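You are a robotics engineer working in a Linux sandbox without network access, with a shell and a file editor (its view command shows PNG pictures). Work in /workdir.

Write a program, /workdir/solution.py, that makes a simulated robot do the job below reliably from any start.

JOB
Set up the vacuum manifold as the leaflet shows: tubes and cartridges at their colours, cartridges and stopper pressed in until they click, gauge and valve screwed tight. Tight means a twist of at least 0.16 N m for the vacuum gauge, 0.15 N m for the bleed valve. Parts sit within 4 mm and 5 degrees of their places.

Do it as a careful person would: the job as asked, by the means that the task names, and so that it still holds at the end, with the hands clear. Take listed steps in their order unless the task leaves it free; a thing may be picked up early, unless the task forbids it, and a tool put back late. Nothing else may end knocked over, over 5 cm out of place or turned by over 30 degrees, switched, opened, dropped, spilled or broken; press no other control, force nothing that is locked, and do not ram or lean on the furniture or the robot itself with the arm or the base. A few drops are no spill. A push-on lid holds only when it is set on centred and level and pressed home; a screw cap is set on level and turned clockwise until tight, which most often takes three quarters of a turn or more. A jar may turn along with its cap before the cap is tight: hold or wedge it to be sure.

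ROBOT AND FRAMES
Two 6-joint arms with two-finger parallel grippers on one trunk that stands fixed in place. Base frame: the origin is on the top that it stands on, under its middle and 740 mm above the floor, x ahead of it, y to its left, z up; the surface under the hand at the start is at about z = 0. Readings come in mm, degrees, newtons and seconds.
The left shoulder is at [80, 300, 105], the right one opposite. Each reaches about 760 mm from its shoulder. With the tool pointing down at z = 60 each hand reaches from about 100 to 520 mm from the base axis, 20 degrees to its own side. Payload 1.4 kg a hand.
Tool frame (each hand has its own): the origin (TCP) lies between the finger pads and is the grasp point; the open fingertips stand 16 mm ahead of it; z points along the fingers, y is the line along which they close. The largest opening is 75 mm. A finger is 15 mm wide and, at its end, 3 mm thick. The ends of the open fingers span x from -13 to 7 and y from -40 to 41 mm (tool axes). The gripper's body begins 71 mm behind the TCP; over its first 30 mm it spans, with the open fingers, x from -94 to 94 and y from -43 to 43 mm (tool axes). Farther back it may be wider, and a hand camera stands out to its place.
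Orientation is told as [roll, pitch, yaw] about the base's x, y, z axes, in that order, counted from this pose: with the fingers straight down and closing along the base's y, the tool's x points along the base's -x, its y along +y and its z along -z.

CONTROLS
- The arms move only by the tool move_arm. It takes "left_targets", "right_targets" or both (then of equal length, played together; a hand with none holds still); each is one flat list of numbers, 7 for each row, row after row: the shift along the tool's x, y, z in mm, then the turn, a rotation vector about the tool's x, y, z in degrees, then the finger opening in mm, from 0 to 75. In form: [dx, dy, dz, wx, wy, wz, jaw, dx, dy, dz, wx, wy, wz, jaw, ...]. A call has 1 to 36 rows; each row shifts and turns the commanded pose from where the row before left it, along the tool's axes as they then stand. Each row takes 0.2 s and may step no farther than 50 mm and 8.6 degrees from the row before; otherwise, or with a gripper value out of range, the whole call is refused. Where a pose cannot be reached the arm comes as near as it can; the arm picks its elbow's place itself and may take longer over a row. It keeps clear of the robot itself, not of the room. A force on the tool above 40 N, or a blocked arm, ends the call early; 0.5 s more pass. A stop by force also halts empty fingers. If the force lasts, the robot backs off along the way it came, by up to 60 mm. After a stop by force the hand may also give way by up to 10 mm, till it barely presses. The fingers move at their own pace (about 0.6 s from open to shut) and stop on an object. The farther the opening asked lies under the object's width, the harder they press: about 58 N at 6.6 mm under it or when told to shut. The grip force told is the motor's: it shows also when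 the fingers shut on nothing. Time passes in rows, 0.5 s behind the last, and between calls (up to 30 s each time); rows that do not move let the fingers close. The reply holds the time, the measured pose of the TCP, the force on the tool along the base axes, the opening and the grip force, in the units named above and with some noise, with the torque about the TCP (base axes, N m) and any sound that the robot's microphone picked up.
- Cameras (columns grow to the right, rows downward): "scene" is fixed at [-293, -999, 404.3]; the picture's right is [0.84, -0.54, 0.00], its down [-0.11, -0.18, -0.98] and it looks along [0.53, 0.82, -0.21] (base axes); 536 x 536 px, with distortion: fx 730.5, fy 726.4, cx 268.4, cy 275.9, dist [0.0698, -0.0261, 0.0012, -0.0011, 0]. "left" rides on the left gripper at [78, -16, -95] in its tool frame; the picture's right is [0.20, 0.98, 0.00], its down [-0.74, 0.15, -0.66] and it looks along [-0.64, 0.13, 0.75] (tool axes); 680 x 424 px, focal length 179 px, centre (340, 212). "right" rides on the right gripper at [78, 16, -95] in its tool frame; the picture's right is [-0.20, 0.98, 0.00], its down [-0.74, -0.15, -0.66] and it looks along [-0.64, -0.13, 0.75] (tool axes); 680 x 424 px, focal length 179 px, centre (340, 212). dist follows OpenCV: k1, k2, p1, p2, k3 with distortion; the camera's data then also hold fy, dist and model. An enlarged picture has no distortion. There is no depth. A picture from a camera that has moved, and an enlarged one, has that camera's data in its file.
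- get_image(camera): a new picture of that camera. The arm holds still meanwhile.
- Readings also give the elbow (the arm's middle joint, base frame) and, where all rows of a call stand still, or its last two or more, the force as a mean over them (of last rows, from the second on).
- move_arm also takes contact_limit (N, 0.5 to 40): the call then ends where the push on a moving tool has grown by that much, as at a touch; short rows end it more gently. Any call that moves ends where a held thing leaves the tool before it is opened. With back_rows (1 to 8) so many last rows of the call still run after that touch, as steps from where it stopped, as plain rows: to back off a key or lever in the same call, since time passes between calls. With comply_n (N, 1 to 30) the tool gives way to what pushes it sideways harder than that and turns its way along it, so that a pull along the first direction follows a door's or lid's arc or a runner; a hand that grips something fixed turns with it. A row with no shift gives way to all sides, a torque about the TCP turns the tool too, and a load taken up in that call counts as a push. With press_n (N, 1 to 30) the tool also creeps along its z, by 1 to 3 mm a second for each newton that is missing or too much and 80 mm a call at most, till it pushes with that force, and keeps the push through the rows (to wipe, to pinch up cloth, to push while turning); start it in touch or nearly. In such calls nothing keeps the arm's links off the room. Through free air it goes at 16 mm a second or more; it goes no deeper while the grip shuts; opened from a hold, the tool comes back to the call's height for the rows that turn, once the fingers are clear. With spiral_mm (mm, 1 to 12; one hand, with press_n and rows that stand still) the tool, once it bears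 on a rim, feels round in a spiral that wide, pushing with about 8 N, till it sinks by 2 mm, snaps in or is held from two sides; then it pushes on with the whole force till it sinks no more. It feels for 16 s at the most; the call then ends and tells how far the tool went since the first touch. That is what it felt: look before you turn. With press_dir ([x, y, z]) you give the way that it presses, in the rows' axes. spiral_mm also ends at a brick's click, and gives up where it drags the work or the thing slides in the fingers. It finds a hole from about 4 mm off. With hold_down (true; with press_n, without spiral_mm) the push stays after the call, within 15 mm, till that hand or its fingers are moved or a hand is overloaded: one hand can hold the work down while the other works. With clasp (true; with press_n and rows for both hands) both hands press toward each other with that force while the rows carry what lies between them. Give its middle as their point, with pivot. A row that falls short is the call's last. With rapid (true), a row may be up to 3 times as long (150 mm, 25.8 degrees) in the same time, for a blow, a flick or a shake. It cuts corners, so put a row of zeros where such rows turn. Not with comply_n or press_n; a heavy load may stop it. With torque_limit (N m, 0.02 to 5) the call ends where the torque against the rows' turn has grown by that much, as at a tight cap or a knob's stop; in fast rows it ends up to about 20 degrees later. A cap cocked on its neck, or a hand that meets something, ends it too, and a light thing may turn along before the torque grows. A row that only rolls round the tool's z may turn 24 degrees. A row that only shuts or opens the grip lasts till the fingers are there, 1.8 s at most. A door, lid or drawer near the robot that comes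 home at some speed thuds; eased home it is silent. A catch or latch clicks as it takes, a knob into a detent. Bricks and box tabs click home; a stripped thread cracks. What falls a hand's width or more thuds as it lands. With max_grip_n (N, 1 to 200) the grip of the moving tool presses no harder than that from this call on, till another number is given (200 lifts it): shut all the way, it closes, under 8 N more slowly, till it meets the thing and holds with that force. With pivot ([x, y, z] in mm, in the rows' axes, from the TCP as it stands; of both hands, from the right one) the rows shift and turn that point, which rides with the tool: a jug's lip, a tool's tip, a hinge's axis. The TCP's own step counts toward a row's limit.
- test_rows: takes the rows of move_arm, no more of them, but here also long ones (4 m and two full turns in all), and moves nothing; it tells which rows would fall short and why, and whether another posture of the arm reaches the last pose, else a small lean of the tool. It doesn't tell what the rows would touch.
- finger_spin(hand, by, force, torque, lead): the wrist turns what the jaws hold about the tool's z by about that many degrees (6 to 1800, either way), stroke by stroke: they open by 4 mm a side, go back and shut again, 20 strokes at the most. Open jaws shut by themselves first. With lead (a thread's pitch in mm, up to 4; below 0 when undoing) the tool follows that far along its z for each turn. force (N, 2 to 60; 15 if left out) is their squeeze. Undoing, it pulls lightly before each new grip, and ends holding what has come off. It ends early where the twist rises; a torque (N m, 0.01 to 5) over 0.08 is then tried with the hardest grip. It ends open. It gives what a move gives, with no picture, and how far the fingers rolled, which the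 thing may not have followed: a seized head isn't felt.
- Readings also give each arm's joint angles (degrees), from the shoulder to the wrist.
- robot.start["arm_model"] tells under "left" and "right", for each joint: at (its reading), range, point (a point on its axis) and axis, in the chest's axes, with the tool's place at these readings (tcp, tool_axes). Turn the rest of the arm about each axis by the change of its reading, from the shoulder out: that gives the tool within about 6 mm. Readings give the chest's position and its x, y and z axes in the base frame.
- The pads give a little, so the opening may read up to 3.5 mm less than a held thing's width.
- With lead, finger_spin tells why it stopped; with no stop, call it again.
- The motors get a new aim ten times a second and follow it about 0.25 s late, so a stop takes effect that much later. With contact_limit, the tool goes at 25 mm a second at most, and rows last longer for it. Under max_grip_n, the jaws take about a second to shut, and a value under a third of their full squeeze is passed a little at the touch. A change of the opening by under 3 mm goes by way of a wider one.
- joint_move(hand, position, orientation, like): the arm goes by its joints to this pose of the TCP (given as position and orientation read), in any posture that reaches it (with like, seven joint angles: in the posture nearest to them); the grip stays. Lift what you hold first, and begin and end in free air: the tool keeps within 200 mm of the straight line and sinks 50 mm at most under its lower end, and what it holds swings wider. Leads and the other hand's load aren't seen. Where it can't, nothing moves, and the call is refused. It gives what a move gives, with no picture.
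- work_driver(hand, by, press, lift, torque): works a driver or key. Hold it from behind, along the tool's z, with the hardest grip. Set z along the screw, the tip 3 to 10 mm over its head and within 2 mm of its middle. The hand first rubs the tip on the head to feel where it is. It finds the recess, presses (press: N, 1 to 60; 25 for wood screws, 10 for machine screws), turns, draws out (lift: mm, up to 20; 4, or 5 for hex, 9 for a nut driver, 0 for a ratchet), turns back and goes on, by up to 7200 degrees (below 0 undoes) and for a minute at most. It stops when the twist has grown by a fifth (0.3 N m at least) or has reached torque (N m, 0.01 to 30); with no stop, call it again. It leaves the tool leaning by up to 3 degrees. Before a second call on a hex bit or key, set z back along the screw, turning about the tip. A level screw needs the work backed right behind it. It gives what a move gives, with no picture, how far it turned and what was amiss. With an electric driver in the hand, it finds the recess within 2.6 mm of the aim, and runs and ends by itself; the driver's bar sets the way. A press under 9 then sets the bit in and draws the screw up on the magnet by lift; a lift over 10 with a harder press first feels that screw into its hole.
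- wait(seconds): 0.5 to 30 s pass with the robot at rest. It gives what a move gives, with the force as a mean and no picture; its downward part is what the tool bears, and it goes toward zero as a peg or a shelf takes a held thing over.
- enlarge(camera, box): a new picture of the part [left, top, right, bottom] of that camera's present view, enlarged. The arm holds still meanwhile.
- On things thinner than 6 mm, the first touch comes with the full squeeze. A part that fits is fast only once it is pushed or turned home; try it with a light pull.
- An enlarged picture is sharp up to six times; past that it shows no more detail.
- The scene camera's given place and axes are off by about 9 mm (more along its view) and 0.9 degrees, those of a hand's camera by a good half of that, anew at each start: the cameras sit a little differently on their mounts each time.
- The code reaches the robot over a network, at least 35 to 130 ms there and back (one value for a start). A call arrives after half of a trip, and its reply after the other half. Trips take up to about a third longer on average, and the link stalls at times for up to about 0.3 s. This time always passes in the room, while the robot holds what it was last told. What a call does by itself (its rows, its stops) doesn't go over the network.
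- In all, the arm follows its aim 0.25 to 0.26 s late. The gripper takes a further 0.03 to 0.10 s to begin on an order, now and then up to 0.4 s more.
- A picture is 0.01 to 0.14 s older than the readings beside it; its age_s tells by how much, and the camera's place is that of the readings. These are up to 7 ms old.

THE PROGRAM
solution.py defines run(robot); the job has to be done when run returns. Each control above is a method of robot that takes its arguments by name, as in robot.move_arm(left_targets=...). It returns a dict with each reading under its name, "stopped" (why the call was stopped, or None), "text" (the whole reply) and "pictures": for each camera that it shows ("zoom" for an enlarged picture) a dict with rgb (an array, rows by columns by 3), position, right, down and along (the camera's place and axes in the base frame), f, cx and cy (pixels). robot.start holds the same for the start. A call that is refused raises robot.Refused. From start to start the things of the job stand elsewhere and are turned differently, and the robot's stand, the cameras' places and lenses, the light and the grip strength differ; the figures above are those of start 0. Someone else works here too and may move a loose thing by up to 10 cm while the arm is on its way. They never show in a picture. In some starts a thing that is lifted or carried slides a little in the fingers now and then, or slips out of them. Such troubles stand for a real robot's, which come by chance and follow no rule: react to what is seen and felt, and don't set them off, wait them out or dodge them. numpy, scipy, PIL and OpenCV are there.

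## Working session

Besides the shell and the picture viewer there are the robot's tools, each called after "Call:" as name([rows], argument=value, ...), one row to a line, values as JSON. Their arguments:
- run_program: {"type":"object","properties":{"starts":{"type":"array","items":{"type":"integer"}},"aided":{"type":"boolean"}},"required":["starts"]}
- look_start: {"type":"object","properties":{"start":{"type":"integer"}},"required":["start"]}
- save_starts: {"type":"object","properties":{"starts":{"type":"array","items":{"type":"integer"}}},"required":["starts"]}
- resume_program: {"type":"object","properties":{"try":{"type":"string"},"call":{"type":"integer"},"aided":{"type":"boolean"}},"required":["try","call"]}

Start 0 reads:
time: 0.0
left_position: [398.4, 297.3, 134.1]
left_orientation: [-0.4, -0.2, 0.4]
left_contact_force: [-1.7, -0.8, -0.1]
left_ft_torque: [-0.03, -0.01, 0.01]
left_width: 75.0
left_grasp_force: 0.2
left_joint angles: [0.2, 24.8, 0.0, 72.1, 82.8, 89.6, 0.6]
left_elbow: [191.0, 300.1, 344.9]
right_position: [396.8, -297.2, 135.9]
right_orientation: [0.3, 0.2, -0.2]
right_contact_force: [-0.3, 0.8, 0.6]
right_ft_torque: [-0.01, 0.02, -0.03]
right_width: 75.0
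right_grasp_force: 0.0
right_joint angles: [0.3, 24.9, 0.0, 71.7, 83.6, 89.7, 0.5]
right_elbow: [191.0, -299.1, 344.0]
chest position: [0.0, 0.1, 104.9]
chest axes: [[1.0, 0.0, 0.0], [0.0, 1.0, 0.0], [0.0, 0.0, 1.0]]
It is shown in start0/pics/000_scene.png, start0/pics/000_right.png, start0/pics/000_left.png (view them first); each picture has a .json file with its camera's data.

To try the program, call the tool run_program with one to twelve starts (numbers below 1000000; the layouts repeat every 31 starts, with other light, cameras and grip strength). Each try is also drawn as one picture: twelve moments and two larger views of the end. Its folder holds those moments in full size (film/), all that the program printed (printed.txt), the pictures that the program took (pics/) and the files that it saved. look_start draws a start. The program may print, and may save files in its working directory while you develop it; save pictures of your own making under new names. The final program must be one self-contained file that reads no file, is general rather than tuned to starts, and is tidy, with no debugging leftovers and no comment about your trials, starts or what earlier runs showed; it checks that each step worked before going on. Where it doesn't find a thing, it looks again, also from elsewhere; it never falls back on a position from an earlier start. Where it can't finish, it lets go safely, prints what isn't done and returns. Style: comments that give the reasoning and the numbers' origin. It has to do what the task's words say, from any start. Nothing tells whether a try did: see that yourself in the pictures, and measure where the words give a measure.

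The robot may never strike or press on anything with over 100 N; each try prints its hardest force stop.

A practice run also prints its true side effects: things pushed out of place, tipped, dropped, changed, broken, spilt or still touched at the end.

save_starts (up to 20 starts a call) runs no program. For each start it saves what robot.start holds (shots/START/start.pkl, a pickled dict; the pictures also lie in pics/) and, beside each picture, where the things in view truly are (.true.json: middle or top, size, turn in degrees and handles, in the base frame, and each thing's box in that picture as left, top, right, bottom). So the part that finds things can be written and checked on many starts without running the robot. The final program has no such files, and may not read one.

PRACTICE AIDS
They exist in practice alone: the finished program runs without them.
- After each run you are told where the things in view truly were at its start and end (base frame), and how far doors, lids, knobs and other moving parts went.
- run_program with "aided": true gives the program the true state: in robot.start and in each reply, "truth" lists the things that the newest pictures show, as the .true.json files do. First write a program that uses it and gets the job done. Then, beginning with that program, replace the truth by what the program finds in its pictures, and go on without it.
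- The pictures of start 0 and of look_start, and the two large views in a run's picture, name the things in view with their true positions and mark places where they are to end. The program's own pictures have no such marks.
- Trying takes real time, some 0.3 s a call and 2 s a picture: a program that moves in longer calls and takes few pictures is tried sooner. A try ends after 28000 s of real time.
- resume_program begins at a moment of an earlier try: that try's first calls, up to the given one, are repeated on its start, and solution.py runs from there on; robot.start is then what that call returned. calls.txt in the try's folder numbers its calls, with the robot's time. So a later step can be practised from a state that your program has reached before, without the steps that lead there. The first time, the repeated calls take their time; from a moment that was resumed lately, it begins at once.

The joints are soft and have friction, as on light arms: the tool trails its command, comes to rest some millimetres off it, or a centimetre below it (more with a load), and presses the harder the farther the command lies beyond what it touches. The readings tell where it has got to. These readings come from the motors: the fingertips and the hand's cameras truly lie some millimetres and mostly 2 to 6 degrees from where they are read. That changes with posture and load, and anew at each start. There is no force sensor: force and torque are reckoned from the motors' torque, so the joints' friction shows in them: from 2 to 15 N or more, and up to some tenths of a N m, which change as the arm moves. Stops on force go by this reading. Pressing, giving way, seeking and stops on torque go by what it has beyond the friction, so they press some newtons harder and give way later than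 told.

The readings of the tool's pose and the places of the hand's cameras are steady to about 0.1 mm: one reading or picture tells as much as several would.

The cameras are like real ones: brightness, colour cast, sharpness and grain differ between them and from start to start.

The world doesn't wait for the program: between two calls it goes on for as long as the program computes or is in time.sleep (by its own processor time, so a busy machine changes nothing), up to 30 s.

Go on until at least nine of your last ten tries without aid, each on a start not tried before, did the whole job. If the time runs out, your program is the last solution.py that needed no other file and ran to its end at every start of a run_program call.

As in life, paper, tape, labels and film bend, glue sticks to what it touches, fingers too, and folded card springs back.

```bash
cd /workdir; ls -laR . | head -50; for f in start0/pics/*.json; do echo $f; cat $f; echo; done; nproc; free -g; python3 -V
```

```text
.:
total 16
drwxr-xr-x  4 agent agent 4096 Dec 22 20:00 .
drwxr-xr-x 22 root  root  4096 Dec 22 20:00 ..
drwxr-xr-x  2 agent agent 4096 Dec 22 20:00 pics
drwxr-xr-x  3 agent agent 4096 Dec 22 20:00 start0

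./pics:
total 8
drwxr-xr-x 2 agent agent 4096 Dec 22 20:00 .
drwxr-xr-x 4 agent agent 4096 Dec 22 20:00 ..

./start0:
total 12
drwxr-xr-x 3 agent agent 4096 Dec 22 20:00 .
drwxr-xr-x 4 agent agent 4096 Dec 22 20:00 ..
drwxr-xr-x 2 agent agent 4096 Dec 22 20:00 pics

./start0/pics:
total 1148
drwxr-xr-x 2 agent agent   4096 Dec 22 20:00 .
drwxr-xr-x 3 agent agent   4096 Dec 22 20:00 ..
-rw-r--r-- 1 agent agent    195 Jan  1  1970 000_left.json
-rw-r--r-- 1 agent agent 345850 Jan  1  1970 000_left.png
-rw-r--r-- 1 agent agent    197 Jan  1  1970 000_right.json
-rw-r--r-- 1 agent agent 449430 Jan  1  1970 000_right.png
-rw-r--r-- 1 agent agent    275 Jan  1  1970 000_scene.json
-rw-r--r-- 1 agent agent 353073 Jan  1  1970 000_scene.png
start0/pics/000_left.json
{"position": [321.1, 279.6, 228.5], "right": [-0.2091, 0.9779, -0.0069], "down": [0.734, 0.1616, 0.6596], "along": [0.6462, 0.1329, -0.7515], "f": 179.3, "cx": 340.0, "cy": 212.0, "age_s": 0.047}
start0/pics/000_right.json
{"position": [318.3, -281.7, 230.9], "right": [0.2068, 0.9783, 0.0054], "down": [0.7393, -0.1599, 0.6542], "along": [0.6408, -0.1313, -0.7563], "f": 179.3, "cx": 340.0, "cy": 212.0, "age_s": 0.028}
start0/pics/000_scene.json
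{"position": [-293.0, -999.0, 404.3], "right": [0.8431, -0.5377, 0.0], "down": [-0.1147, -0.1799, -0.977], "along": [0.5254, 0.8237, -0.2133], "f": 730.5, "cx": 268.4, "cy": 275.9, "fy": 726.4, "dist": [0.0698, -0.0261, 0.0012, -0.0011, 0], "model": "radial", "age_s": 0.036}
2
               total        used        free      shared  buff/cache   available
Mem:               3           0           3           0           0           3
Swap:              0           0           0
Python 3.13.15
```

View /workdir/start0/pics/000_scene.png

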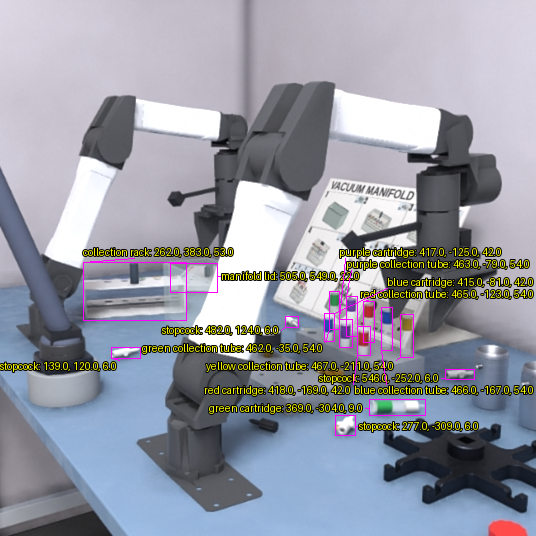

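View /workdir/start0/pics/000_right.png

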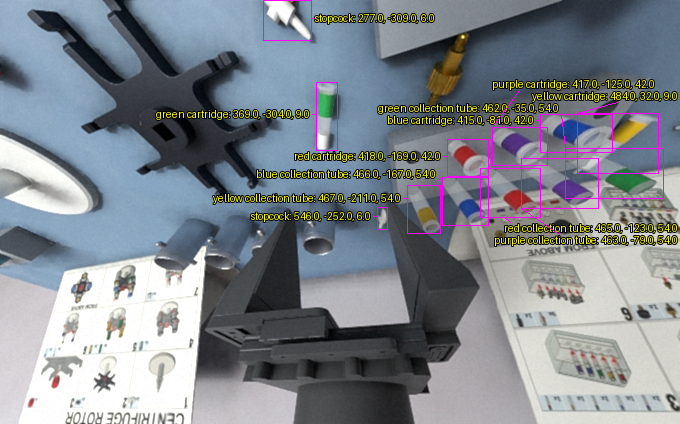

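View /workdir/start0/pics/000_left.png

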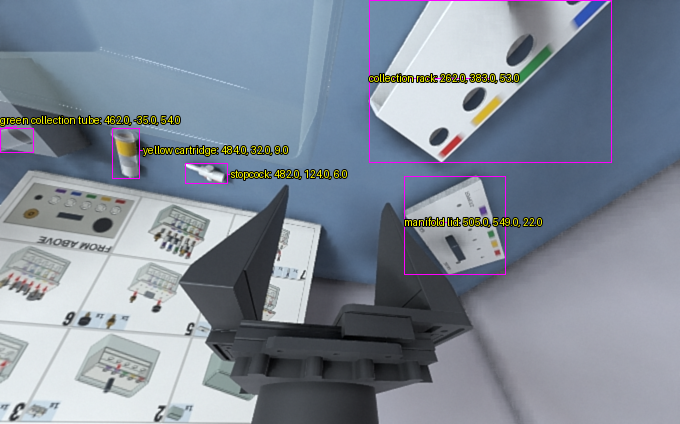

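Call:
save_starts(starts=[0,1,2,3,4,5,6,7,8,9,10,11,12,13,14,15,16,17,18,19])

```text
shots/0: start.pkl, pics/000_scene.true.json, pics/000_right.true.json, pics/000_left.true.json
shots/1: start.pkl, pics/000_scene.true.json, pics/000_right.true.json, pics/000_left.true.json
shots/2: start.pkl, pics/000_scene.true.json, pics/000_right.true.json, pics/000_left.true.json
shots/3: start.pkl, pics/000_scene.true.json, pics/000_right.true.json, pics/000_left.true.json
shots/4: start.pkl, pics/000_scene.true.json, pics/000_right.true.json, pics/000_left.true.json
shots/5: start.pkl, pics/000_scene.true.json, pics/000_right.true.json, pics/000_left.true.json
shots/6: start.pkl, pics/000_scene.true.json, pics/000_right.true.json, pics/000_left.true.json
shots/7: start.pkl, pics/000_scene.true.json, pics/000_right.true.json, pics/000_left.true.json
shots/8: start.pkl, pics/000_scene.true.json, pics/000_right.true.json, pics/000_left.true.json
shots/9: start.pkl, pics/000_scene.true.json, pics/000_right.true.json, pics/000_left.true.json
shots/10: start.pkl, pics/000_scene.true.json, pics/000_right.true.json, pics/000_left.true.json
shots/11: start.pkl, pics/000_scene.true.json, pics/000_right.true.json, pics/000_left.true.json
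shots/12: start.pkl, pics/000_scene.true.json, pics/000_right.true.json, pics/000_left.true.json
shots/13: start.pkl, pics/000_scene.true.json, pics/000_right.true.json, pics/000_left.true.json
shots/14: start.pkl, pics/000_scene.true.json, pics/000_right.true.json, pics/000_left.true.json
shots/15: start.pkl, pics/000_scene.true.json, pics/000_right.true.json, pics/000_left.true.json
shots/16: start.pkl, pics/000_scene.true.json, pics/000_right.true.json, pics/000_left.true.json
shots/17: start.pkl, pics/000_scene.true.json, pics/000_right.true.json, pics/000_left.true.json
shots/18: start.pkl, pics/000_scene.true.json, pics/000_right.true.json, pics/000_left.true.json
shots/19: start.pkl, pics/000_scene.true.json, pics/000_right.true.json, pics/000_left.true.json
```

Call:
look_start(start=1)

```text
time: 0.0
left_position: [398.5, 297.4, 135.2]
left_orientation: [-0.3, -0.2, 0.3]
left_contact_force: [-1.2, -0.2, -0.6]
left_ft_torque: [0.0, -0.03, -0.01]
left_width: 75.1
left_grasp_force: 0.1
left_joint angles: [0.3, 25.0, 0.0, 71.7, 83.1, 89.7, 0.5]
left_elbow: [190.9, 299.0, 343.9]
right_position: [398.3, -297.7, 131.0]
right_orientation: [0.4, -0.1, 0.5]
right_contact_force: [-0.9, 0.0, 0.3]
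right_ft_torque: [0.0, 0.0, -0.03]
right_width: 75.1
right_grasp_force: 0.1
right_joint angles: [0.2, 24.8, 0.0, 72.8, 82.3, 89.6, -0.2]
right_elbow: [191.2, -298.9, 344.9]
chest position: [0.1, 0.1, 105.1]
chest axes: [[1.0, 0.0, 0.0], [0.0, 1.0, 0.0], [0.0, 0.0, 1.0]]
pictures: runs/002_start1/pics/000_scene.png, runs/002_start1/pics/000_right.png, runs/002_start1/pics/000_left.png
```

```bash
cd /workdir; ls -R shots/0 runs; for f in shots/0/pics/*.true.json; do echo $f; cat $f; echo; done; python3 -c "
import pickle
s=pickle.load(open('shots/0/start.pkl','rb'))
for k,v in s.items():
    if k=='pictures':
        for c,p in v.items(): print(c,{a:(b.shape if hasattr(b,'shape') else b) for a,b in p.items()})
    else: print(k,v)
"; pip list 2>/dev/null
```

```text
runs:
002_start1

runs/002_start1:
pics

runs/002_start1/pics:
000_left.json
000_left.png
000_right.json
000_right.png
000_scene.json
000_scene.png

shots/0:
pics
start.pkl

shots/0/pics:
000_left.json
000_left.png
000_left.true.json
000_right.json
000_right.png
000_right.true.json
000_scene.json
000_scene.png
000_scene.true.json
shots/0/pics/000_left.true.json
{"time_s": 0.0, "things": [{"name": "collection rack", "centre": [262.0, 383.0, 53.0], "size": [200.0, 82.0, 105.0], "yaw": 164.0, "tilt": 0, "foot_top_z": [0.0, 105.0], "box": [369, 0, 611, 162]}, {"name": "manifold lid", "centre": [505.0, 549.0, 22.0], "size": [228.0, 108.0, 44.0], "yaw": -128.0, "tilt": 0, "foot_top_z": [0.0, 44.0], "box": [404, 176, 505, 274]}, {"name": "red collection tube", "centre": [465.0, -123.0, 54.0], "size": [16.0, 16.0, 100.0], "yaw": -88.0, "tilt": 0, "foot_top_z": [4.0, 104.0]}, {"name": "stopcock", "centre": [482.0, 124.0, 6.0], "size": [13.0, 22.0, 49.0], "yaw": 168.0, "tilt": 90, "foot_top_z": [-2.0, 15.0], "box": [185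, 163, 227, 183]}, {"name": "yellow collection tube", "centre": [467.0, -211.0, 54.0], "size": [16.0, 16.0, 100.0], "yaw": -88.0, "tilt": 0, "foot_top_z": [4.0, 104.0]}, {"name": "green collection tube", "centre": [462.0, -35.0, 54.0], "size": [16.0, 16.0, 100.0], "yaw": -88.0, "tilt": 0, "foot_top_z": [4.0, 104.0], "box": [0, 128, 33, 152]}, {"name": "stopcock", "centre": [546.0, -252.0, 6.0], "size": [13.0, 22.0, 49.0], "yaw": -108.0, "tilt": 90, "foot_top_z": [-2.0, 15.0]}, {"name": "blue collection tube", "centre": [466.0, -167.0, 54.0], "size": [16.0, 16.0, 100.0], "yaw": -88.0, "tilt": 0, "foot_top_z": [4.0, 104.0]}, {"name": "stopcock", "centre": [139.0, 120.0, 6.0], "size": [13.0, 22.0, 49.0], "yaw": -85.0, "tilt": 90, "foot_top_z": [-2.0, 15.0]}, {"name": "purple collection tube", "centre": [463.0, -79.0, 54.0], "size": [16.0, 16.0, 100.0], "yaw": -88.0, "tilt": 0, "foot_top_z": [4.0, 104.0]}, {"name": "stopcock", "centre": [277.0, -309.0, 6.0], "size": [13.0, 22.0, 49.0], "yaw": -55.0, "tilt": 90, "foot_top_z": [-2.0, 15.0]}, {"name": "red cartridge", "centre": [418.0, -169.0, 42.0], "size": [21.0, 21.0, 76.0], "yaw": 92.0, "tilt": 0, "foot_top_z": [4.0, 80.0]}, {"name": "yellow cartridge", "centre": [484.0, 32.0, 9.0], "size": [21.0, 21.0, 76.0], "yaw": -110.0, "tilt": 88, "foot_top_z": [-3.0, 21.0], "box": [112, 128, 139, 178]}, {"name": "green cartridge", "centre": [369.0, -304.0, 9.0], "size": [21.0, 21.0, 76.0], "yaw": -113.0, "tilt": 88, "foot_top_z": [-3.0, 21.0]}, {"name": "blue cartridge", "centre": [415.0, -81.0, 42.0], "size": [21.0, 21.0, 76.0], "yaw": 92.0, "tilt": 0, "foot_top_z": [4.0, 80.0]}, {"name": "purple cartridge", "centre": [417.0, -125.0, 42.0], "size": [21.0, 21.0, 76.0], "yaw": 92.0, "tilt": 0, "foot_top_z": [4.0, 80.0]}]}
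shots/0/pics/000_right.true.json
{"time_s": 0.0, "things": [{"name": "collection rack", "centre": [262.0, 383.0, 53.0], "size": [200.0, 82.0, 105.0], "yaw": 164.0, "tilt": 0, "foot_top_z": [0.0, 105.0]}, {"name": "manifold lid", "centre": [505.0, 549.0, 22.0], "size": [228.0, 108.0, 44.0], "yaw": -128.0, "tilt": 0, "foot_top_z": [0.0, 44.0]}, {"name": "red collection tube", "centre": [465.0, -123.0, 54.0], "size": [16.0, 16.0, 100.0], "yaw": -88.0, "tilt": 0, "foot_top_z": [4.0, 104.0], "box": [480, 168, 540, 217]}, {"name": "stopcock", "centre": [482.0, 124.0, 6.0], "size": [13.0, 22.0, 49.0], "yaw": 168.0, "tilt": 90, "foot_top_z": [-2.0, 15.0]}, {"name": "yellow collection tube", "centre": [467.0, -211.0, 54.0], "size": [16.0, 16.0, 100.0], "yaw": -88.0, "tilt": 0, "foot_top_z": [4.0, 104.0], "box": [407, 185, 440, 233]}, {"name": "green collection tube", "centre": [462.0, -35.0, 54.0], "size": [16.0, 16.0, 100.0], "yaw": -88.0, "tilt": 0, "foot_top_z": [4.0, 104.0], "box": [565, 148, 663, 198]}, {"name": "stopcock", "centre": [546.0, -252.0, 6.0], "size": [13.0, 22.0, 49.0], "yaw": -108.0, "tilt": 90, "foot_top_z": [-2.0, 15.0], "box": [377, 207, 387, 229]}, {"name": "blue collection tube", "centre": [466.0, -167.0, 54.0], "size": [16.0, 16.0, 100.0], "yaw": -88.0, "tilt": 0, "foot_top_z": [4.0, 104.0], "box": [442, 177, 488, 225]}, {"name": "stopcock", "centre": [139.0, 120.0, 6.0], "size": [13.0, 22.0, 49.0], "yaw": -85.0, "tilt": 90, "foot_top_z": [-2.0, 15.0]}, {"name": "purple collection tube", "centre": [463.0, -79.0, 54.0], "size": [16.0, 16.0, 100.0], "yaw": -88.0, "tilt": 0, "foot_top_z": [4.0, 104.0], "box": [521, 158, 598, 208]}, {"name": "stopcock", "centre": [277.0, -309.0, 6.0], "size": [13.0, 22.0, 49.0], "yaw": -55.0, "tilt": 90, "foot_top_z": [-2.0,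 15.0], "box": [263, 0, 311, 40]}, {"name": "red cartridge", "centre": [418.0, -169.0, 42.0], "size": [21.0, 21.0, 76.0], "yaw": 92.0, "tilt": 0, "foot_top_z": [4.0, 80.0], "box": [447, 139, 488, 176]}, {"name": "yellow cartridge", "centre": [484.0, 32.0, 9.0], "size": [21.0, 21.0, 76.0], "yaw": -110.0, "tilt": 88, "foot_top_z": [-3.0, 21.0], "box": [577, 113, 658, 173]}, {"name": "green cartridge", "centre": [369.0, -304.0, 9.0], "size": [21.0, 21.0, 76.0], "yaw": -113.0, "tilt": 88, "foot_top_z": [-3.0, 21.0], "box": [316, 82, 337, 150]}, {"name": "blue cartridge", "centre": [415.0, -81.0, 42.0], "size": [21.0, 21.0, 76.0], "yaw": 92.0, "tilt": 0, "foot_top_z": [4.0, 80.0], "box": [540, 114, 612, 152]}, {"name": "purple cartridge", "centre": [417.0, -125.0, 42.0], "size": [21.0, 21.0, 76.0], "yaw": 92.0, "tilt": 0, "foot_top_z": [4.0, 80.0], "box": [492, 127, 547, 165]}]}
shots/0/pics/000_scene.true.json
{"time_s": 0.0, "things": [{"name": "collection rack", "centre": [262.0, 383.0, 53.0], "size": [200.0, 82.0, 105.0], "yaw": 164.0, "tilt": 0, "foot_top_z": [0.0, 105.0], "box": [83, 262, 186, 320]}, {"name": "manifold lid", "centre": [505.0, 549.0, 22.0], "size": [228.0, 108.0, 44.0], "yaw": -128.0, "tilt": 0, "foot_top_z": [0.0, 44.0], "box": [170, 263, 217, 292]}, {"name": "red collection tube", "centre": [465.0, -123.0, 54.0], "size": [16.0, 16.0, 100.0], "yaw": -88.0, "tilt": 0, "foot_top_z": [4.0, 104.0], "box": [363, 301, 374, 342]}, {"name": "stopcock", "centre": [482.0, 124.0, 6.0], "size": [13.0, 22.0, 49.0], "yaw": 168.0, "tilt": 90, "foot_top_z": [-2.0, 15.0], "box": [285, 316, 298, 327]}, {"name": "yellow collection tube", "centre": [467.0, -211.0, 54.0], "size": [16.0, 16.0, 100.0], "yaw": -88.0, "tilt": 0, "foot_top_z": [4.0, 104.0], "box": [400, 314, 413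, 357]}, {"name": "green collection tube", "centre": [462.0, -35.0, 54.0], "size": [16.0, 16.0, 100.0], "yaw": -88.0, "tilt": 0, "foot_top_z": [4.0, 104.0], "box": [329, 291, 339, 329]}, {"name": "stopcock", "centre": [546.0, -252.0, 6.0], "size": [13.0, 22.0, 49.0], "yaw": -108.0, "tilt": 90, "foot_top_z": [-2.0, 15.0], "box": [445, 369, 474, 379]}, {"name": "blue collection tube", "centre": [466.0, -167.0, 54.0], "size": [16.0, 16.0, 100.0], "yaw": -88.0, "tilt": 0, "foot_top_z": [4.0, 104.0], "box": [381, 307, 392, 350]}, {"name": "stopcock", "centre": [139.0, 120.0, 6.0], "size": [13.0, 22.0, 49.0], "yaw": -85.0, "tilt": 90, "foot_top_z": [-2.0, 15.0], "box": [111, 347, 140, 358]}, {"name": "purple collection tube", "centre": [463.0, -79.0, 54.0], "size": [16.0, 16.0, 100.0], "yaw": -88.0, "tilt": 0, "foot_top_z": [4.0, 104.0], "box": [346, 296, 357, 336]}, {"name": "stopcock", "centre": [277.0, -309.0, 6.0], "size": [13.0, 22.0, 49.0], "yaw": -55.0, "tilt": 90, "foot_top_z": [-2.0, 15.0], "box": [335, 415, 355, 435]}, {"name": "red cartridge", "centre": [418.0, -169.0, 42.0], "size": [21.0, 21.0, 76.0], "yaw": 92.0, "tilt": 0, "foot_top_z": [4.0, 80.0], "box": [357, 326, 370, 355]}, {"name": "yellow cartridge", "centre": [484.0, 32.0, 9.0], "size": [21.0, 21.0, 76.0], "yaw": -110.0, "tilt": 88, "foot_top_z": [-3.0, 21.0]}, {"name": "green cartridge", "centre": [369.0, -304.0, 9.0], "size": [21.0, 21.0, 76.0], "yaw": -113.0, "tilt": 88, "foot_top_z": [-3.0, 21.0], "box": [369, 399, 425, 415]}, {"name": "blue cartridge", "centre": [415.0, -81.0, 42.0], "size": [21.0, 21.0, 76.0], "yaw": 92.0, "tilt": 0, "foot_top_z": [4.0, 80.0], "box": [324, 313, 334, 341]}, {"name": "purple cartridge", "centre": [417.0, -125.0, 42.0], "size": [21.0, 21.0, 76.0], "yaw": 92.0, "tilt":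 0, "foot_top_z": [4.0, 80.0], "box": [339, 319, 352, 347]}]}
stopped None
text time: 0.0
left_position: [398.4, 297.3, 134.1]
left_orientation: [-0.4, -0.2, 0.4]
left_contact_force: [-1.7, -0.8, -0.1]
left_ft_torque: [-0.03, -0.01, 0.01]
left_width: 75.0
left_grasp_force: 0.2
left_joint angles: [0.2, 24.8, 0.0, 72.1, 82.8, 89.6, 0.6]
left_elbow: [191.0, 300.1, 344.9]
right_position: [396.8, -297.2, 135.9]
right_orientation: [0.3, 0.2, -0.2]
right_contact_force: [-0.3, 0.8, 0.6]
right_ft_torque: [-0.01, 0.02, -0.03]
right_width: 75.0
right_grasp_force: 0.0
right_joint angles: [0.3, 24.9, 0.0, 71.7, 83.6, 89.7, 0.5]
right_elbow: [191.0, -299.1, 344.0]
chest position: [0.0, 0.1, 104.9]
chest axes: [[1.0, 0.0, 0.0], [0.0, 1.0, 0.0], [0.0, 0.0, 1.0]]
time 0.0
left_position [398.4, 297.3, 134.1]
left_orientation [-0.4, -0.2, 0.4]
left_contact_force [-1.7, -0.8, -0.1]
left_ft_torque [-0.03, -0.01, 0.01]
left_width 75.0
left_grasp_force 0.2
left_joint angles [0.2, 24.8, 0.0, 72.1, 82.8, 89.6, 0.6]
left_elbow [191.0, 300.1, 344.9]
right_position [396.8, -297.2, 135.9]
right_orientation [0.3, 0.2, -0.2]
right_contact_force [-0.3, 0.8, 0.6]
right_ft_torque [-0.01, 0.02, -0.03]
right_width 75.0
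right_grasp_force 0.0
right_joint angles [0.3, 24.9, 0.0, 71.7, 83.6, 89.7, 0.5]
right_elbow [191.0, -299.1, 344.0]
chest position [0.0, 0.1, 104.9]
chest axes [[1.0, 0.0, 0.0], [0.0, 1.0, 0.0], [0.0, 0.0, 1.0]]
scene {'position': (3,), 'right': (3,), 'down': (3,), 'along': (3,), 'f': 730.5, 'cx': 268.4, 'cy': 275.9, 'fy': 726.4, 'dist': (5,), 'model': 'radial', 'age_s': 0.036, 'rgb': (536, 536, 3)}
right {'position': (3,), 'right': (3,), 'down': (3,), 'along': (3,), 'f': 179.3, 'cx': 340.0, 'cy': 212.0, 'age_s': 0.028, 'rgb': (424, 680, 3)}
left {'position': (3,), 'right': (3,), 'down': (3,), 'along': (3,), 'f': 179.3, 'cx': 340.0, 'cy': 212.0, 'age_s': 0.047, 'rgb': (424, 680, 3)}
arm_model {'left': {'at': [0.2, 24.82, 0.0, 72.13, 82.8, 89.62, 0.59], 'range': [[-148.0, 173.0], [-88.0, 118.0], [0.0, 0.0], [2.0, 175.0], [-88.0, 88.0], [2.0, 178.0], [-118.0, 118.0]], 'point': [[60.0, 300.0, -40.9], [80.0, 299.9, 0.0], [80.0, 299.9, 0.0], [190.8, 299.5, 239.6], [441.3, 298.6, 269.5], [481.1, 298.5, 195.7], [441.8, 298.4, 160.2]], 'axis': [[0.0, 0.0, -1.0], [0.0036, 1.0, 0.0], [0.0, 0.0, 0.0], [0.0036, 1.0, 0.0], [0.0036, 1.0, 0.0], [1.0, -0.0036, 0.0043], [-0.0043, 0.0066, 1.0]], 'slides': [False, False, False, False, False, False, False], 'tcp': [398.3, 297.3, 29.0], 'tool_axes': [[-1.0, -0.0067, -0.0043], [-0.0066, 1.0, -0.0066], [0.0043, -0.0066, -1.0]]}, 'right': {'at': [0.25, 24.93, 0.0, 71.65, 83.6, 89.68, 0.46], 'range': [[-148.0, 173.0], [-88.0, 118.0], [0.0, 0.0], [2.0, 175.0], [-88.0, 88.0], [2.0, 178.0], [-118.0, 118.0]], 'point': [[60.0, -300.0, -40.9], [80.0, -299.9, 0.0], [80.0, -299.9, 0.0], [191.3, -299.4, 239.4], [441.6, -298.3, 270.9], [480.8, -298.2, 196.8], [441.2, -298.1, 161.6]], 'axis': [[0.0, 0.0, 1.0], [-0.0044, 1.0, 0.0], [0.0, 0.0, 0.0], [-0.0044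, 1.0, 0.0], [-0.0044, 1.0, 0.0], [-1.0, -0.0044, 0.0032], [-0.0032, 0.0056, -1.0]], 'slides': [False, False, False, False, False, False, False], 'tcp': [396.8, -297.2, 30.8], 'tool_axes': [[-1.0, 0.0037, 0.0032], [0.0037, 1.0, 0.0056], [-0.0032, 0.0056, -1.0]]}}
```

View /workdir/runs/002_start1/pics/000_scene.png

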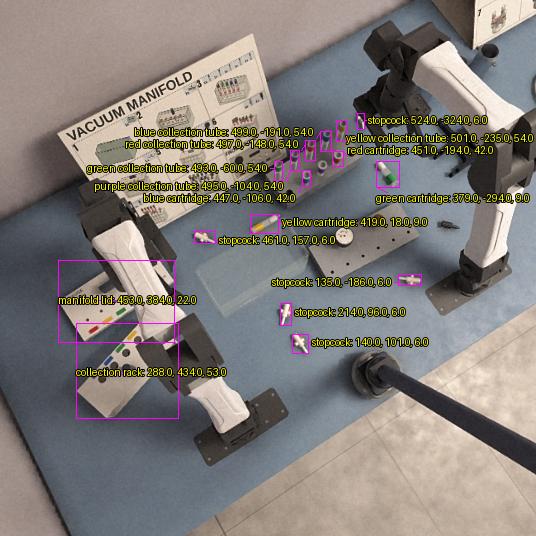

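```bash
cd /workdir; mkdir -p tmp; cat > tmp/mont.py <<'E'
import pickle,numpy as np,cv2
for g in range(0,20,6):
    ims=[]
    for s in range(g,min(g+6,20)):
        st=pickle.load(open(f'shots/{s}/start.pkl','rb'))
        p=st['pictures']['scene']
        print(s,p['rgb'].shape,p['position'],p['along'],p['f'],st['pictures']['left']['rgb'].shape,st['pictures']['left']['f'],st['pictures']['right']['f'], st['pictures']['left'].get('dist'), st['left_position'], st['chest position'])
        im=cv2.resize(p['rgb'],(536,536))[:,:,::-1].copy()
        cv2.putText(im,str(s),(5,25),0,1,(0,0,255),2)
        ims.append(im)
    while len(ims)<6: ims.append(np.zeros_like(ims[0]))
    cv2.imwrite(f'tmp/m{g}.png',np.vstack([np.hstack(ims[:3]),np.hstack(ims[3:])]))
E
python3 tmp/mont.py
```

```text
0 (536, 536, 3) [-293.  -999.   404.3] [ 0.5254  0.8237 -0.2133] 730.5 (424, 680, 3) 179.3 179.3 None [398.4, 297.3, 134.1] [0.0, 0.1, 104.9]
1 (536, 536, 3) [  68.1  231.8 1142.4] [ 0.2103 -0.1317 -0.9687] 505.0 (424, 680, 3) 179.3 179.3 None [398.5, 297.4, 135.2] [0.1, 0.1, 105.1]
2 (536, 536, 3) [-1214.2 -1441.6  1041.1] [ 0.6728  0.6207 -0.4026] 730.5 (424, 680, 3) 179.3 179.3 None [399.8, 297.2, 119.0] [-0.2, 0.1, 104.9]
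3 (536, 536, 3) [ -26.8 -719.4  375.9] [ 0.368   0.8831 -0.2911] 463.6 (424, 680, 3) 179.3 179.3 None [398.0, 297.5, 134.7] [0.2, 0.0, 105.0]
4 (536, 536, 3) [  53.  -849.7  358.8] [ 0.2844  0.9157 -0.2838] 569.7 (424, 680, 3) 179.3 179.3 None [399.2, 297.6, 131.8] [-0.0, -0.0, 105.1]
5 (536, 536, 3) [  -96.7 -1284.8   617.8] [ 0.2962  0.8696 -0.395 ] 730.5 (424, 680, 3) 179.3 179.3 None [399.6, 297.1, 120.9] [0.1, -0.2, 105.1]
6 (536, 536, 3) [ -19.8 -125.9 1097.5] [ 0.2603  0.2528 -0.9318] 446.6 (424, 680, 3) 179.3 179.3 None [398.4, 296.8, 132.9] [-0.1, -0.0, 105.1]
7 (536, 536, 3) [-79.6 -18.7 627.8] [ 0.5946 -0.1384 -0.792 ] 231.7 (424, 680, 3) 179.3 179.3 None [398.4, 297.5, 131.0] [-0.1, -0.1, 105.0]
8 (536, 536, 3) [   6.6 -872.8  491. ] [ 0.3584  0.8209 -0.4446] 600.7 (424, 680, 3) 179.3 179.3 None [398.7, 297.1, 134.5] [0.0, -0.1, 104.9]
9 (536, 536, 3) [  92.8  401.7 1083.5] [ 0.1858 -0.1802 -0.9659] 411.6 (424, 680, 3) 179.3 179.3 None [397.2, 297.6, 134.6] [0.0, 0.1, 105.1]
10 (536, 536, 3) [  32.1  172.4 1185.3] [ 0.2057 -0.0256 -0.9783] 492.5 (424, 680, 3) 179.3 179.3 None [398.7, 297.4, 133.1] [0.1, -0.0, 105.0]
11 (536, 536, 3) [  72.5  303.8 1110. ] [ 0.1957 -0.2252 -0.9545] 563.3 (424, 680, 3) 179.3 179.3 None [397.7, 297.2, 132.3] [-0.1, 0.1, 105.1]
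12 (536, 536, 3) [-1016.8 -1595.6   886.8] [ 0.5693  0.7485 -0.3401] 730.5 (424, 680, 3) 179.3 179.3 None [397.3, 297.4, 132.2] [-0.2, 0.2, 105.1]
13 (536, 536, 3) [  75.8  285.2 1099.3] [ 0.2094 -0.1782 -0.9615] 485.4 (424, 680, 3) 179.3 179.3 None [396.8, 297.0, 132.0] [-0.1, 0.0, 105.1]
14 (536, 536, 3) [-242.5  -33.6 1518.2] [ 0.3353  0.2223 -0.9155] 528.5 (424, 680, 3) 179.3 179.3 None [399.2, 297.2, 125.5] [0.2, 0.1, 105.0]
15 (536, 536, 3) [-151.1  900.1 1086.4] [ 0.3683 -0.3688 -0.8534] 581.4 (424, 680, 3) 179.3 179.3 None [398.4, 297.5, 131.7] [0.1, 0.1, 105.0]
16 (536, 536, 3) [-264.6 -584.   592.4] [ 0.5015  0.7556 -0.4214] 394.3 (424, 680, 3) 179.3 179.3 None [398.2, 297.4, 132.2] [-0.1, -0.1, 105.0]
17 (536, 536, 3) [-484.6 -489.7  550.9] [ 0.6609  0.6439 -0.3856] 379.1 (424, 680, 3) 179.3 179.3 None [397.4, 297.5, 132.8] [-0.0, -0.0, 105.1]
18 (536, 536, 3) [-215.   148.9 1585.4] [ 0.3159  0.1057 -0.9429] 521.9 (424, 680, 3) 179.3 179.3 None [399.1, 297.6, 121.8] [-0.0, -0.0, 105.2]
19 (536, 536, 3) [ -18.  -535.2 1240.3] [ 0.1942  0.4451 -0.8742] 730.5 (424, 680, 3) 179.3 179.3 None [398.6, 297.7, 125.4] [0.3, -0.0, 105.0]
```

View /workdir/tmp/m0.png

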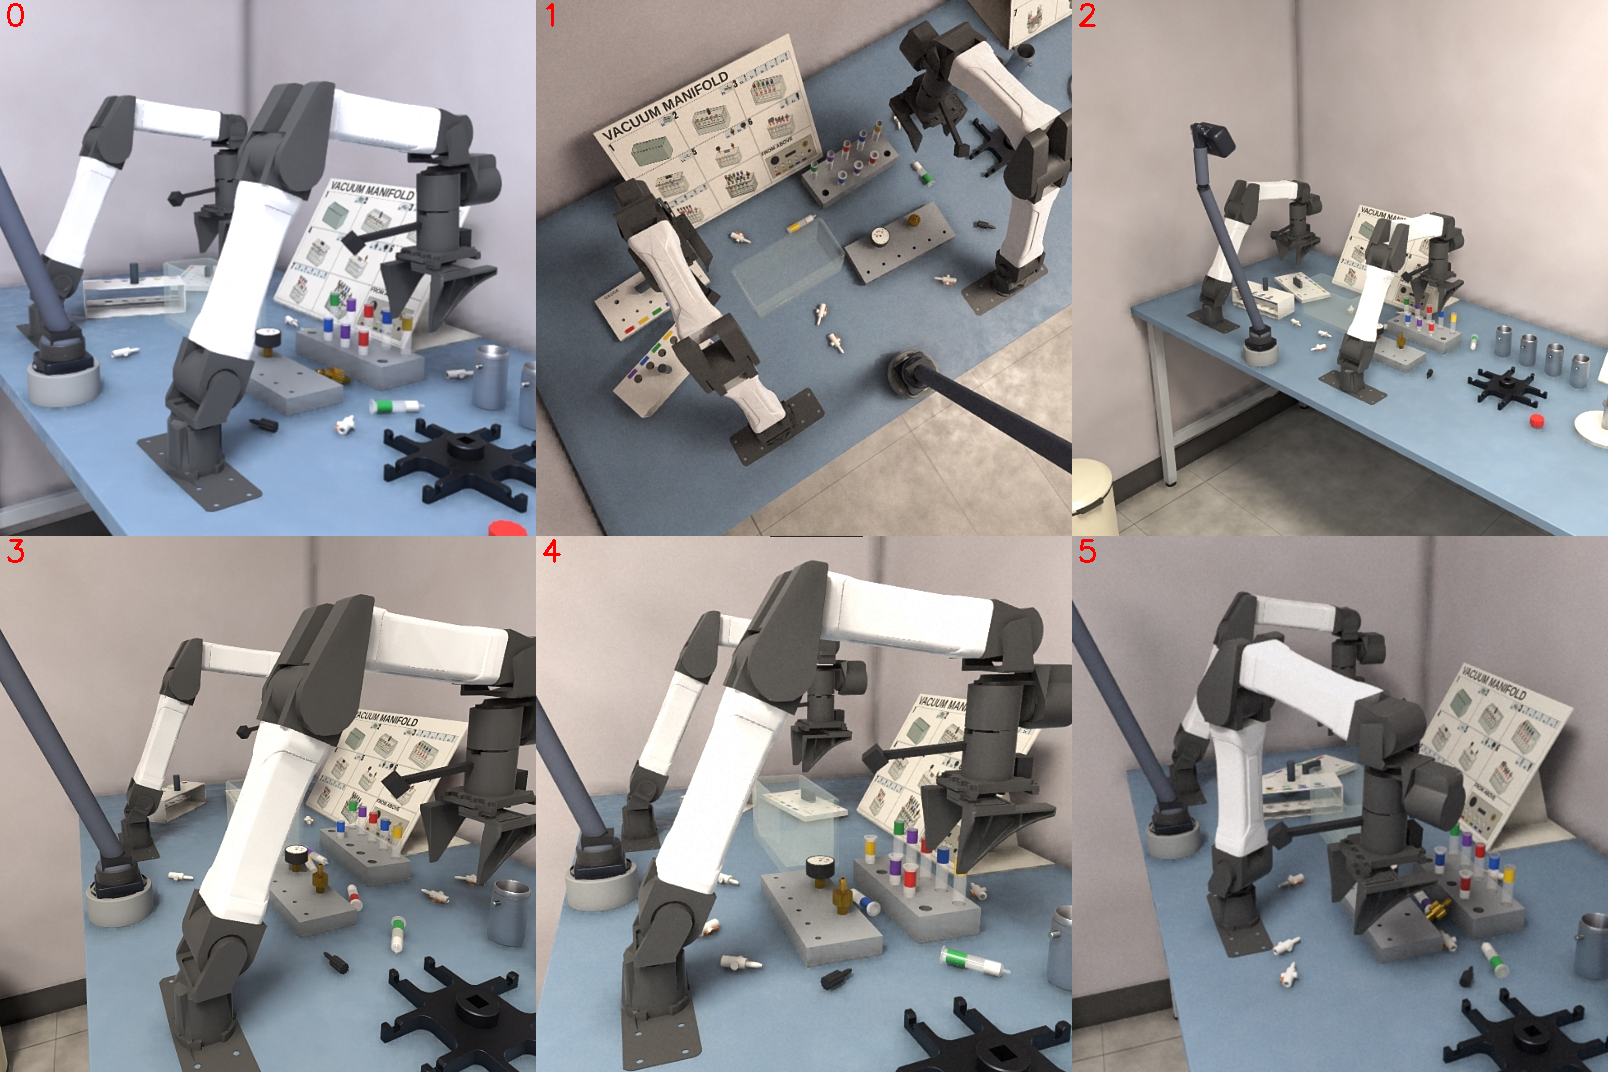

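View /workdir/tmp/m6.png

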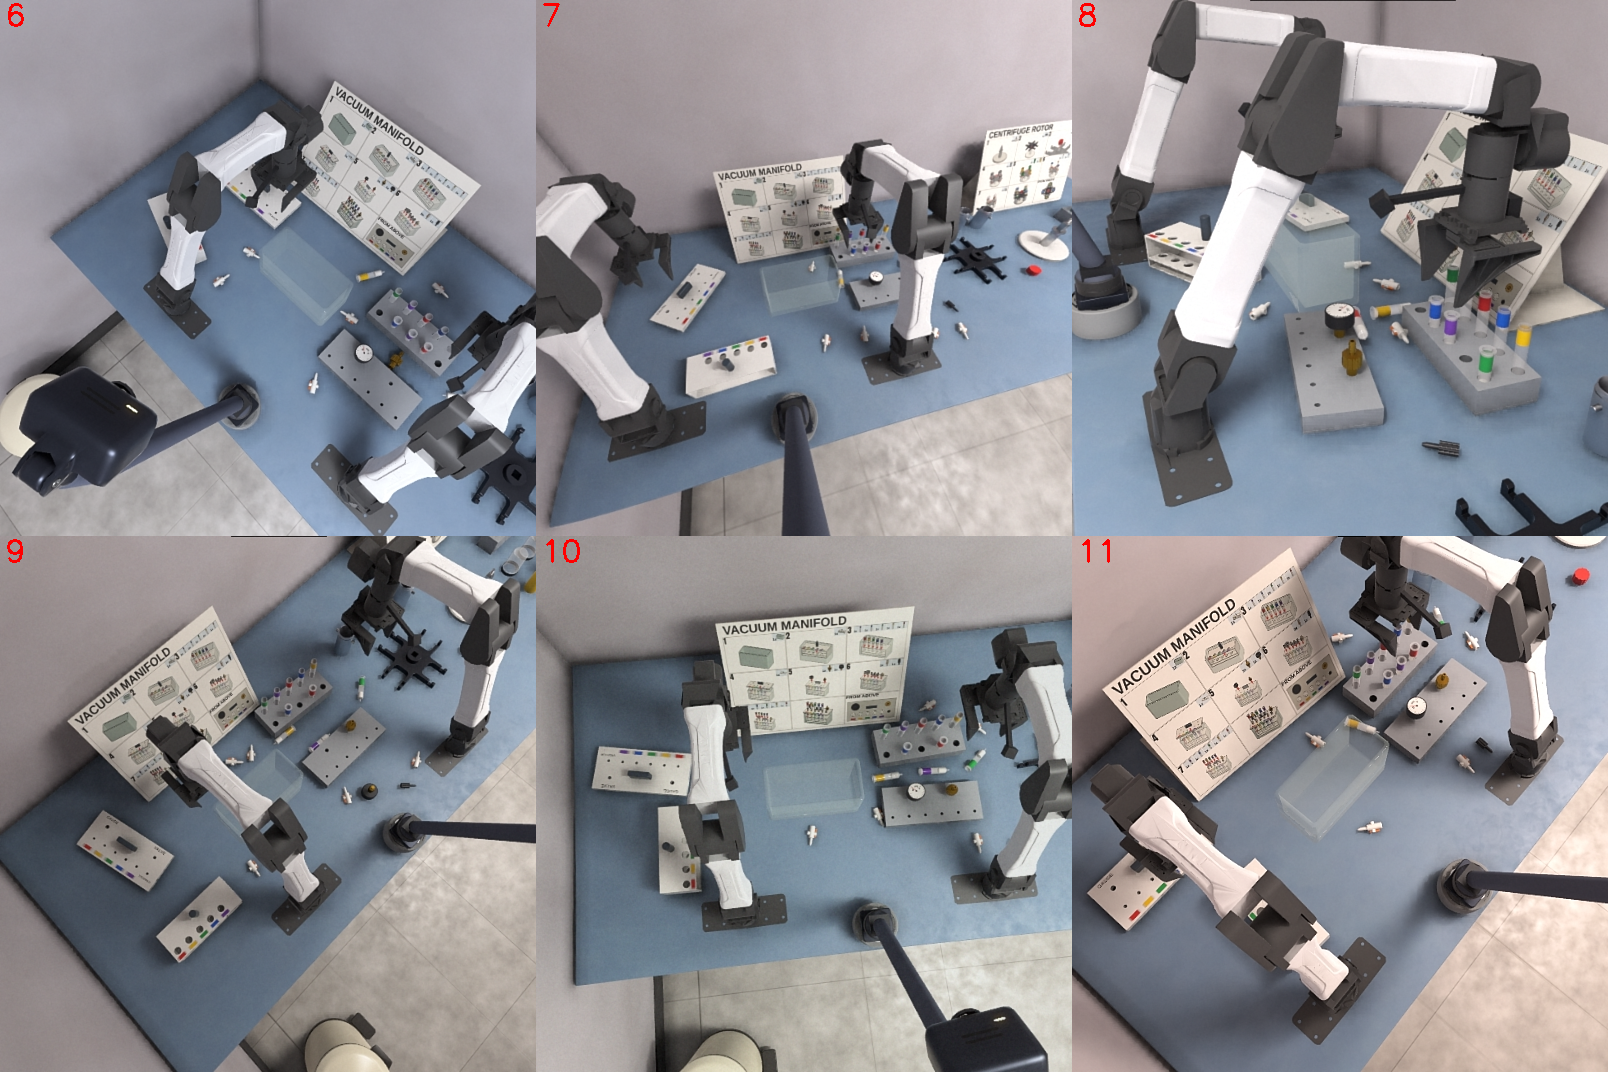

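```bash
cd /workdir; cat > solution.py <<'E'
import numpy as np, cv2
def run(robot):
    r=robot.enlarge(camera="scene",box=[175,65,385,205])
    print(r['text'])
    r=robot.joint_move(hand="left",position=[440,150,250],orientation=[0,-35,0])
    print(r['text'])
    r=robot.get_image(camera="left")
    print(r['text'])
    r=robot.enlarge(camera="left",box=[170,50,510,262])
    print(r['text'])
    print({k:(v.shape if hasattr(v,'shape') else v) for k,v in r['pictures']['zoom'].items()})
    print(robot.start.get('truth'))
    print(r.keys())
    print(dir(robot))
E
```

```text
(no output)
```

Call:
run_program(starts=[10], aided=true)

```text
start 10: the program ran to its end; ended at 1 s after 4 calls; force stops 0; side effects: none; picture: runs/003_start10/film.png
truly, at the start (base frame, mm): collection rack middle [222.0, 436.0, 53.0], turned -1.0 degrees; manifold lid middle [431.0, 519.0, 22.0], turned 79.0 degrees; red collection tube middle [458.0, -169.0, 54.0], turned -86.0 degrees; stopcock middle [255.0, -50.0, 6.0], turned 106.0 degrees; yellow collection tube middle [464.0, -257.0, 54.0], turned -86.0 degrees; stopcock middle [461.0, -334.0, 6.0], turned 132.0 degrees; green collection tube middle [452.0, -81.0, 54.0], turned -86.0 degrees; stopcock middle [166.0, -280.0, 6.0], turned 93.0 degrees; blue collection tube middle [461.0, -213.0, 54.0], turned -86.0 degrees; stopcock middle [227.0, 122.0, 6.0], turned 76.0 degrees; purple collection tube middle [455.0, -125.0, 54.0], turned -86.0 degrees; stopcock middle [534.0, -214.0, 6.0], turned 27.0 degrees; red cartridge middle [413.0, -216.0, 42.0], turned 94.0 degrees; yellow cartridge middle [356.0, -85.0, 9.0], turned -176.0 degrees; green cartridge middle [379.0, -314.0, 9.0],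 turned -139.0 degrees; blue cartridge middle [407.0, -128.0, 42.0], turned 94.0 degrees
truly, at the end (base frame, mm): collection rack middle [222.0, 436.0, 53.0], turned -1.0 degrees; manifold lid middle [431.0, 519.0, 22.0], turned 79.0 degrees; red collection tube middle [458.0, -169.0, 54.0], turned -86.0 degrees; stopcock middle [255.0, -50.0, 6.0], turned 106.0 degrees; yellow collection tube middle [464.0, -257.0, 54.0], turned -86.0 degrees; stopcock middle [461.0, -334.0, 6.0], turned 132.0 degrees; green collection tube middle [452.0, -81.0, 54.0], turned -86.0 degrees; stopcock middle [166.0, -280.0, 6.0], turned 93.0 degrees; blue collection tube middle [461.0, -213.0, 54.0], turned -86.0 degrees; stopcock middle [227.0, 122.0, 6.0], turned 76.0 degrees; purple collection tube middle [455.0, -125.0, 54.0], turned -86.0 degrees; stopcock middle [534.0, -214.0, 6.0], turned 27.0 degrees; red cartridge middle [413.0, -216.0, 42.0], turned 94.0 degrees; yellow cartridge middle [356.0, -85.0, 9.0], turned -176.0 degrees; green cartridge middle [379.0, -314.0, 9.0], turned -139.0 degrees; blue cartridge middle [407.0, -128.0, 42.0], turned 94.0 degrees
, -169.0, 54.0], 'size': [16.0, 16.0, 100.0], 'yaw': -86.0, 'tilt': 0, 'foot_top_z': [4.0, 104.0]}, {'name': 'stopcock', 'centre': [255.0, -50.0, 6.0], 'size': [13.0, 22.0, 49.0], 'yaw': 106.0, 'tilt': 90, 'foot_top_z': [-2.0, 15.0]}, {'name': 'yellow collection tube', 'centre': [464.0, -257.0, 54.0], 'size': [16.0, 16.0, 100.0], 'yaw': -86.0, 'tilt': 0, 'foot_top_z': [4.0, 104.0]}, {'name': 'stopcock', 'centre': [461.0, -334.0, 6.0], 'size': [13.0, 22.0, 49.0], 'yaw': 132.0, 'tilt': 90, 'foot_top_z': [-2.0, 15.0]}, {'name': 'green collection tube', 'centre': [452.0, -81.0, 54.0], 'size': [16.0, 16.0, 100.0], 'yaw':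 -86.0, 'tilt': 0, 'foot_top_z': [4.0, 104.0]}, {'name': 'stopcock', 'centre': [166.0, -280.0, 6.0], 'size': [13.0, 22.0, 49.0], 'yaw': 93.0, 'tilt': 90, 'foot_top_z': [-2.0, 15.0]}, {'name': 'blue collection tube', 'centre': [461.0, -213.0, 54.0], 'size': [16.0, 16.0, 100.0], 'yaw': -86.0, 'tilt': 0, 'foot_top_z': [4.0, 104.0]}, {'name': 'stopcock', 'centre': [227.0, 122.0, 6.0], 'size': [13.0, 22.0, 49.0], 'yaw': 76.0, 'tilt': 90, 'foot_top_z': [-2.0, 15.0]}, {'name': 'purple collection tube', 'centre': [455.0, -125.0, 54.0], 'size': [16.0, 16.0, 100.0], 'yaw': -86.0, 'tilt': 0, 'foot_top_z': [4.0, 104.0]}, {'name': 'stopcock', 'centre': [534.0, -214.0, 6.0], 'size': [13.0, 22.0, 49.0], 'yaw': 27.0, 'tilt': 90, 'foot_top_z': [-2.0, 15.0]}, {'name': 'red cartridge', 'centre': [413.0, -216.0, 42.0], 'size': [21.0, 21.0, 76.0], 'yaw': 94.0, 'tilt': 0, 'foot_top_z': [4.0, 80.0]}, {'name': 'yellow cartridge', 'centre': [356.0, -85.0, 9.0], 'size': [21.0, 21.0, 76.0], 'yaw': -176.0, 'tilt': 88, 'foot_top_z': [-3.0, 21.0]}, {'name': 'green cartridge', 'centre': [379.0, -314.0, 9.0], 'size': [21.0, 21.0, 76.0], 'yaw': -139.0, 'tilt': 88, 'foot_top_z': [-3.0, 21.0]}, {'name': 'blue cartridge', 'centre': [407.0, -128.0, 42.0], 'size': [21.0, 21.0, 76.0], 'yaw': 94.0, 'tilt': 0, 'foot_top_z': [4.0, 80.0]}]
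dict_keys(['stopped', 'text', '2.00 times; it has an f, cx and cy of its own', 'truth', 'pictures'])
['Refused', '__class__', '__delattr__', '__dict__', '__dir__', '__doc__', '__eq__', '__firstlineno__', '__format__', '__ge__', '__getattr__', '__getattribute__', '__getstate__', '__gt__', '__hash__', '__init__', '__init_subclass__', '__le__', '__lt__', '__module__', '__ne__', '__new__', '__reduce__', '__reduce_ex__', '__repr__', '__setattr__', '__sizeof__', '__static_attributes__', '__str__', '__subclasshook__', '__weakref__', '_answer', '_n', 'start']
```

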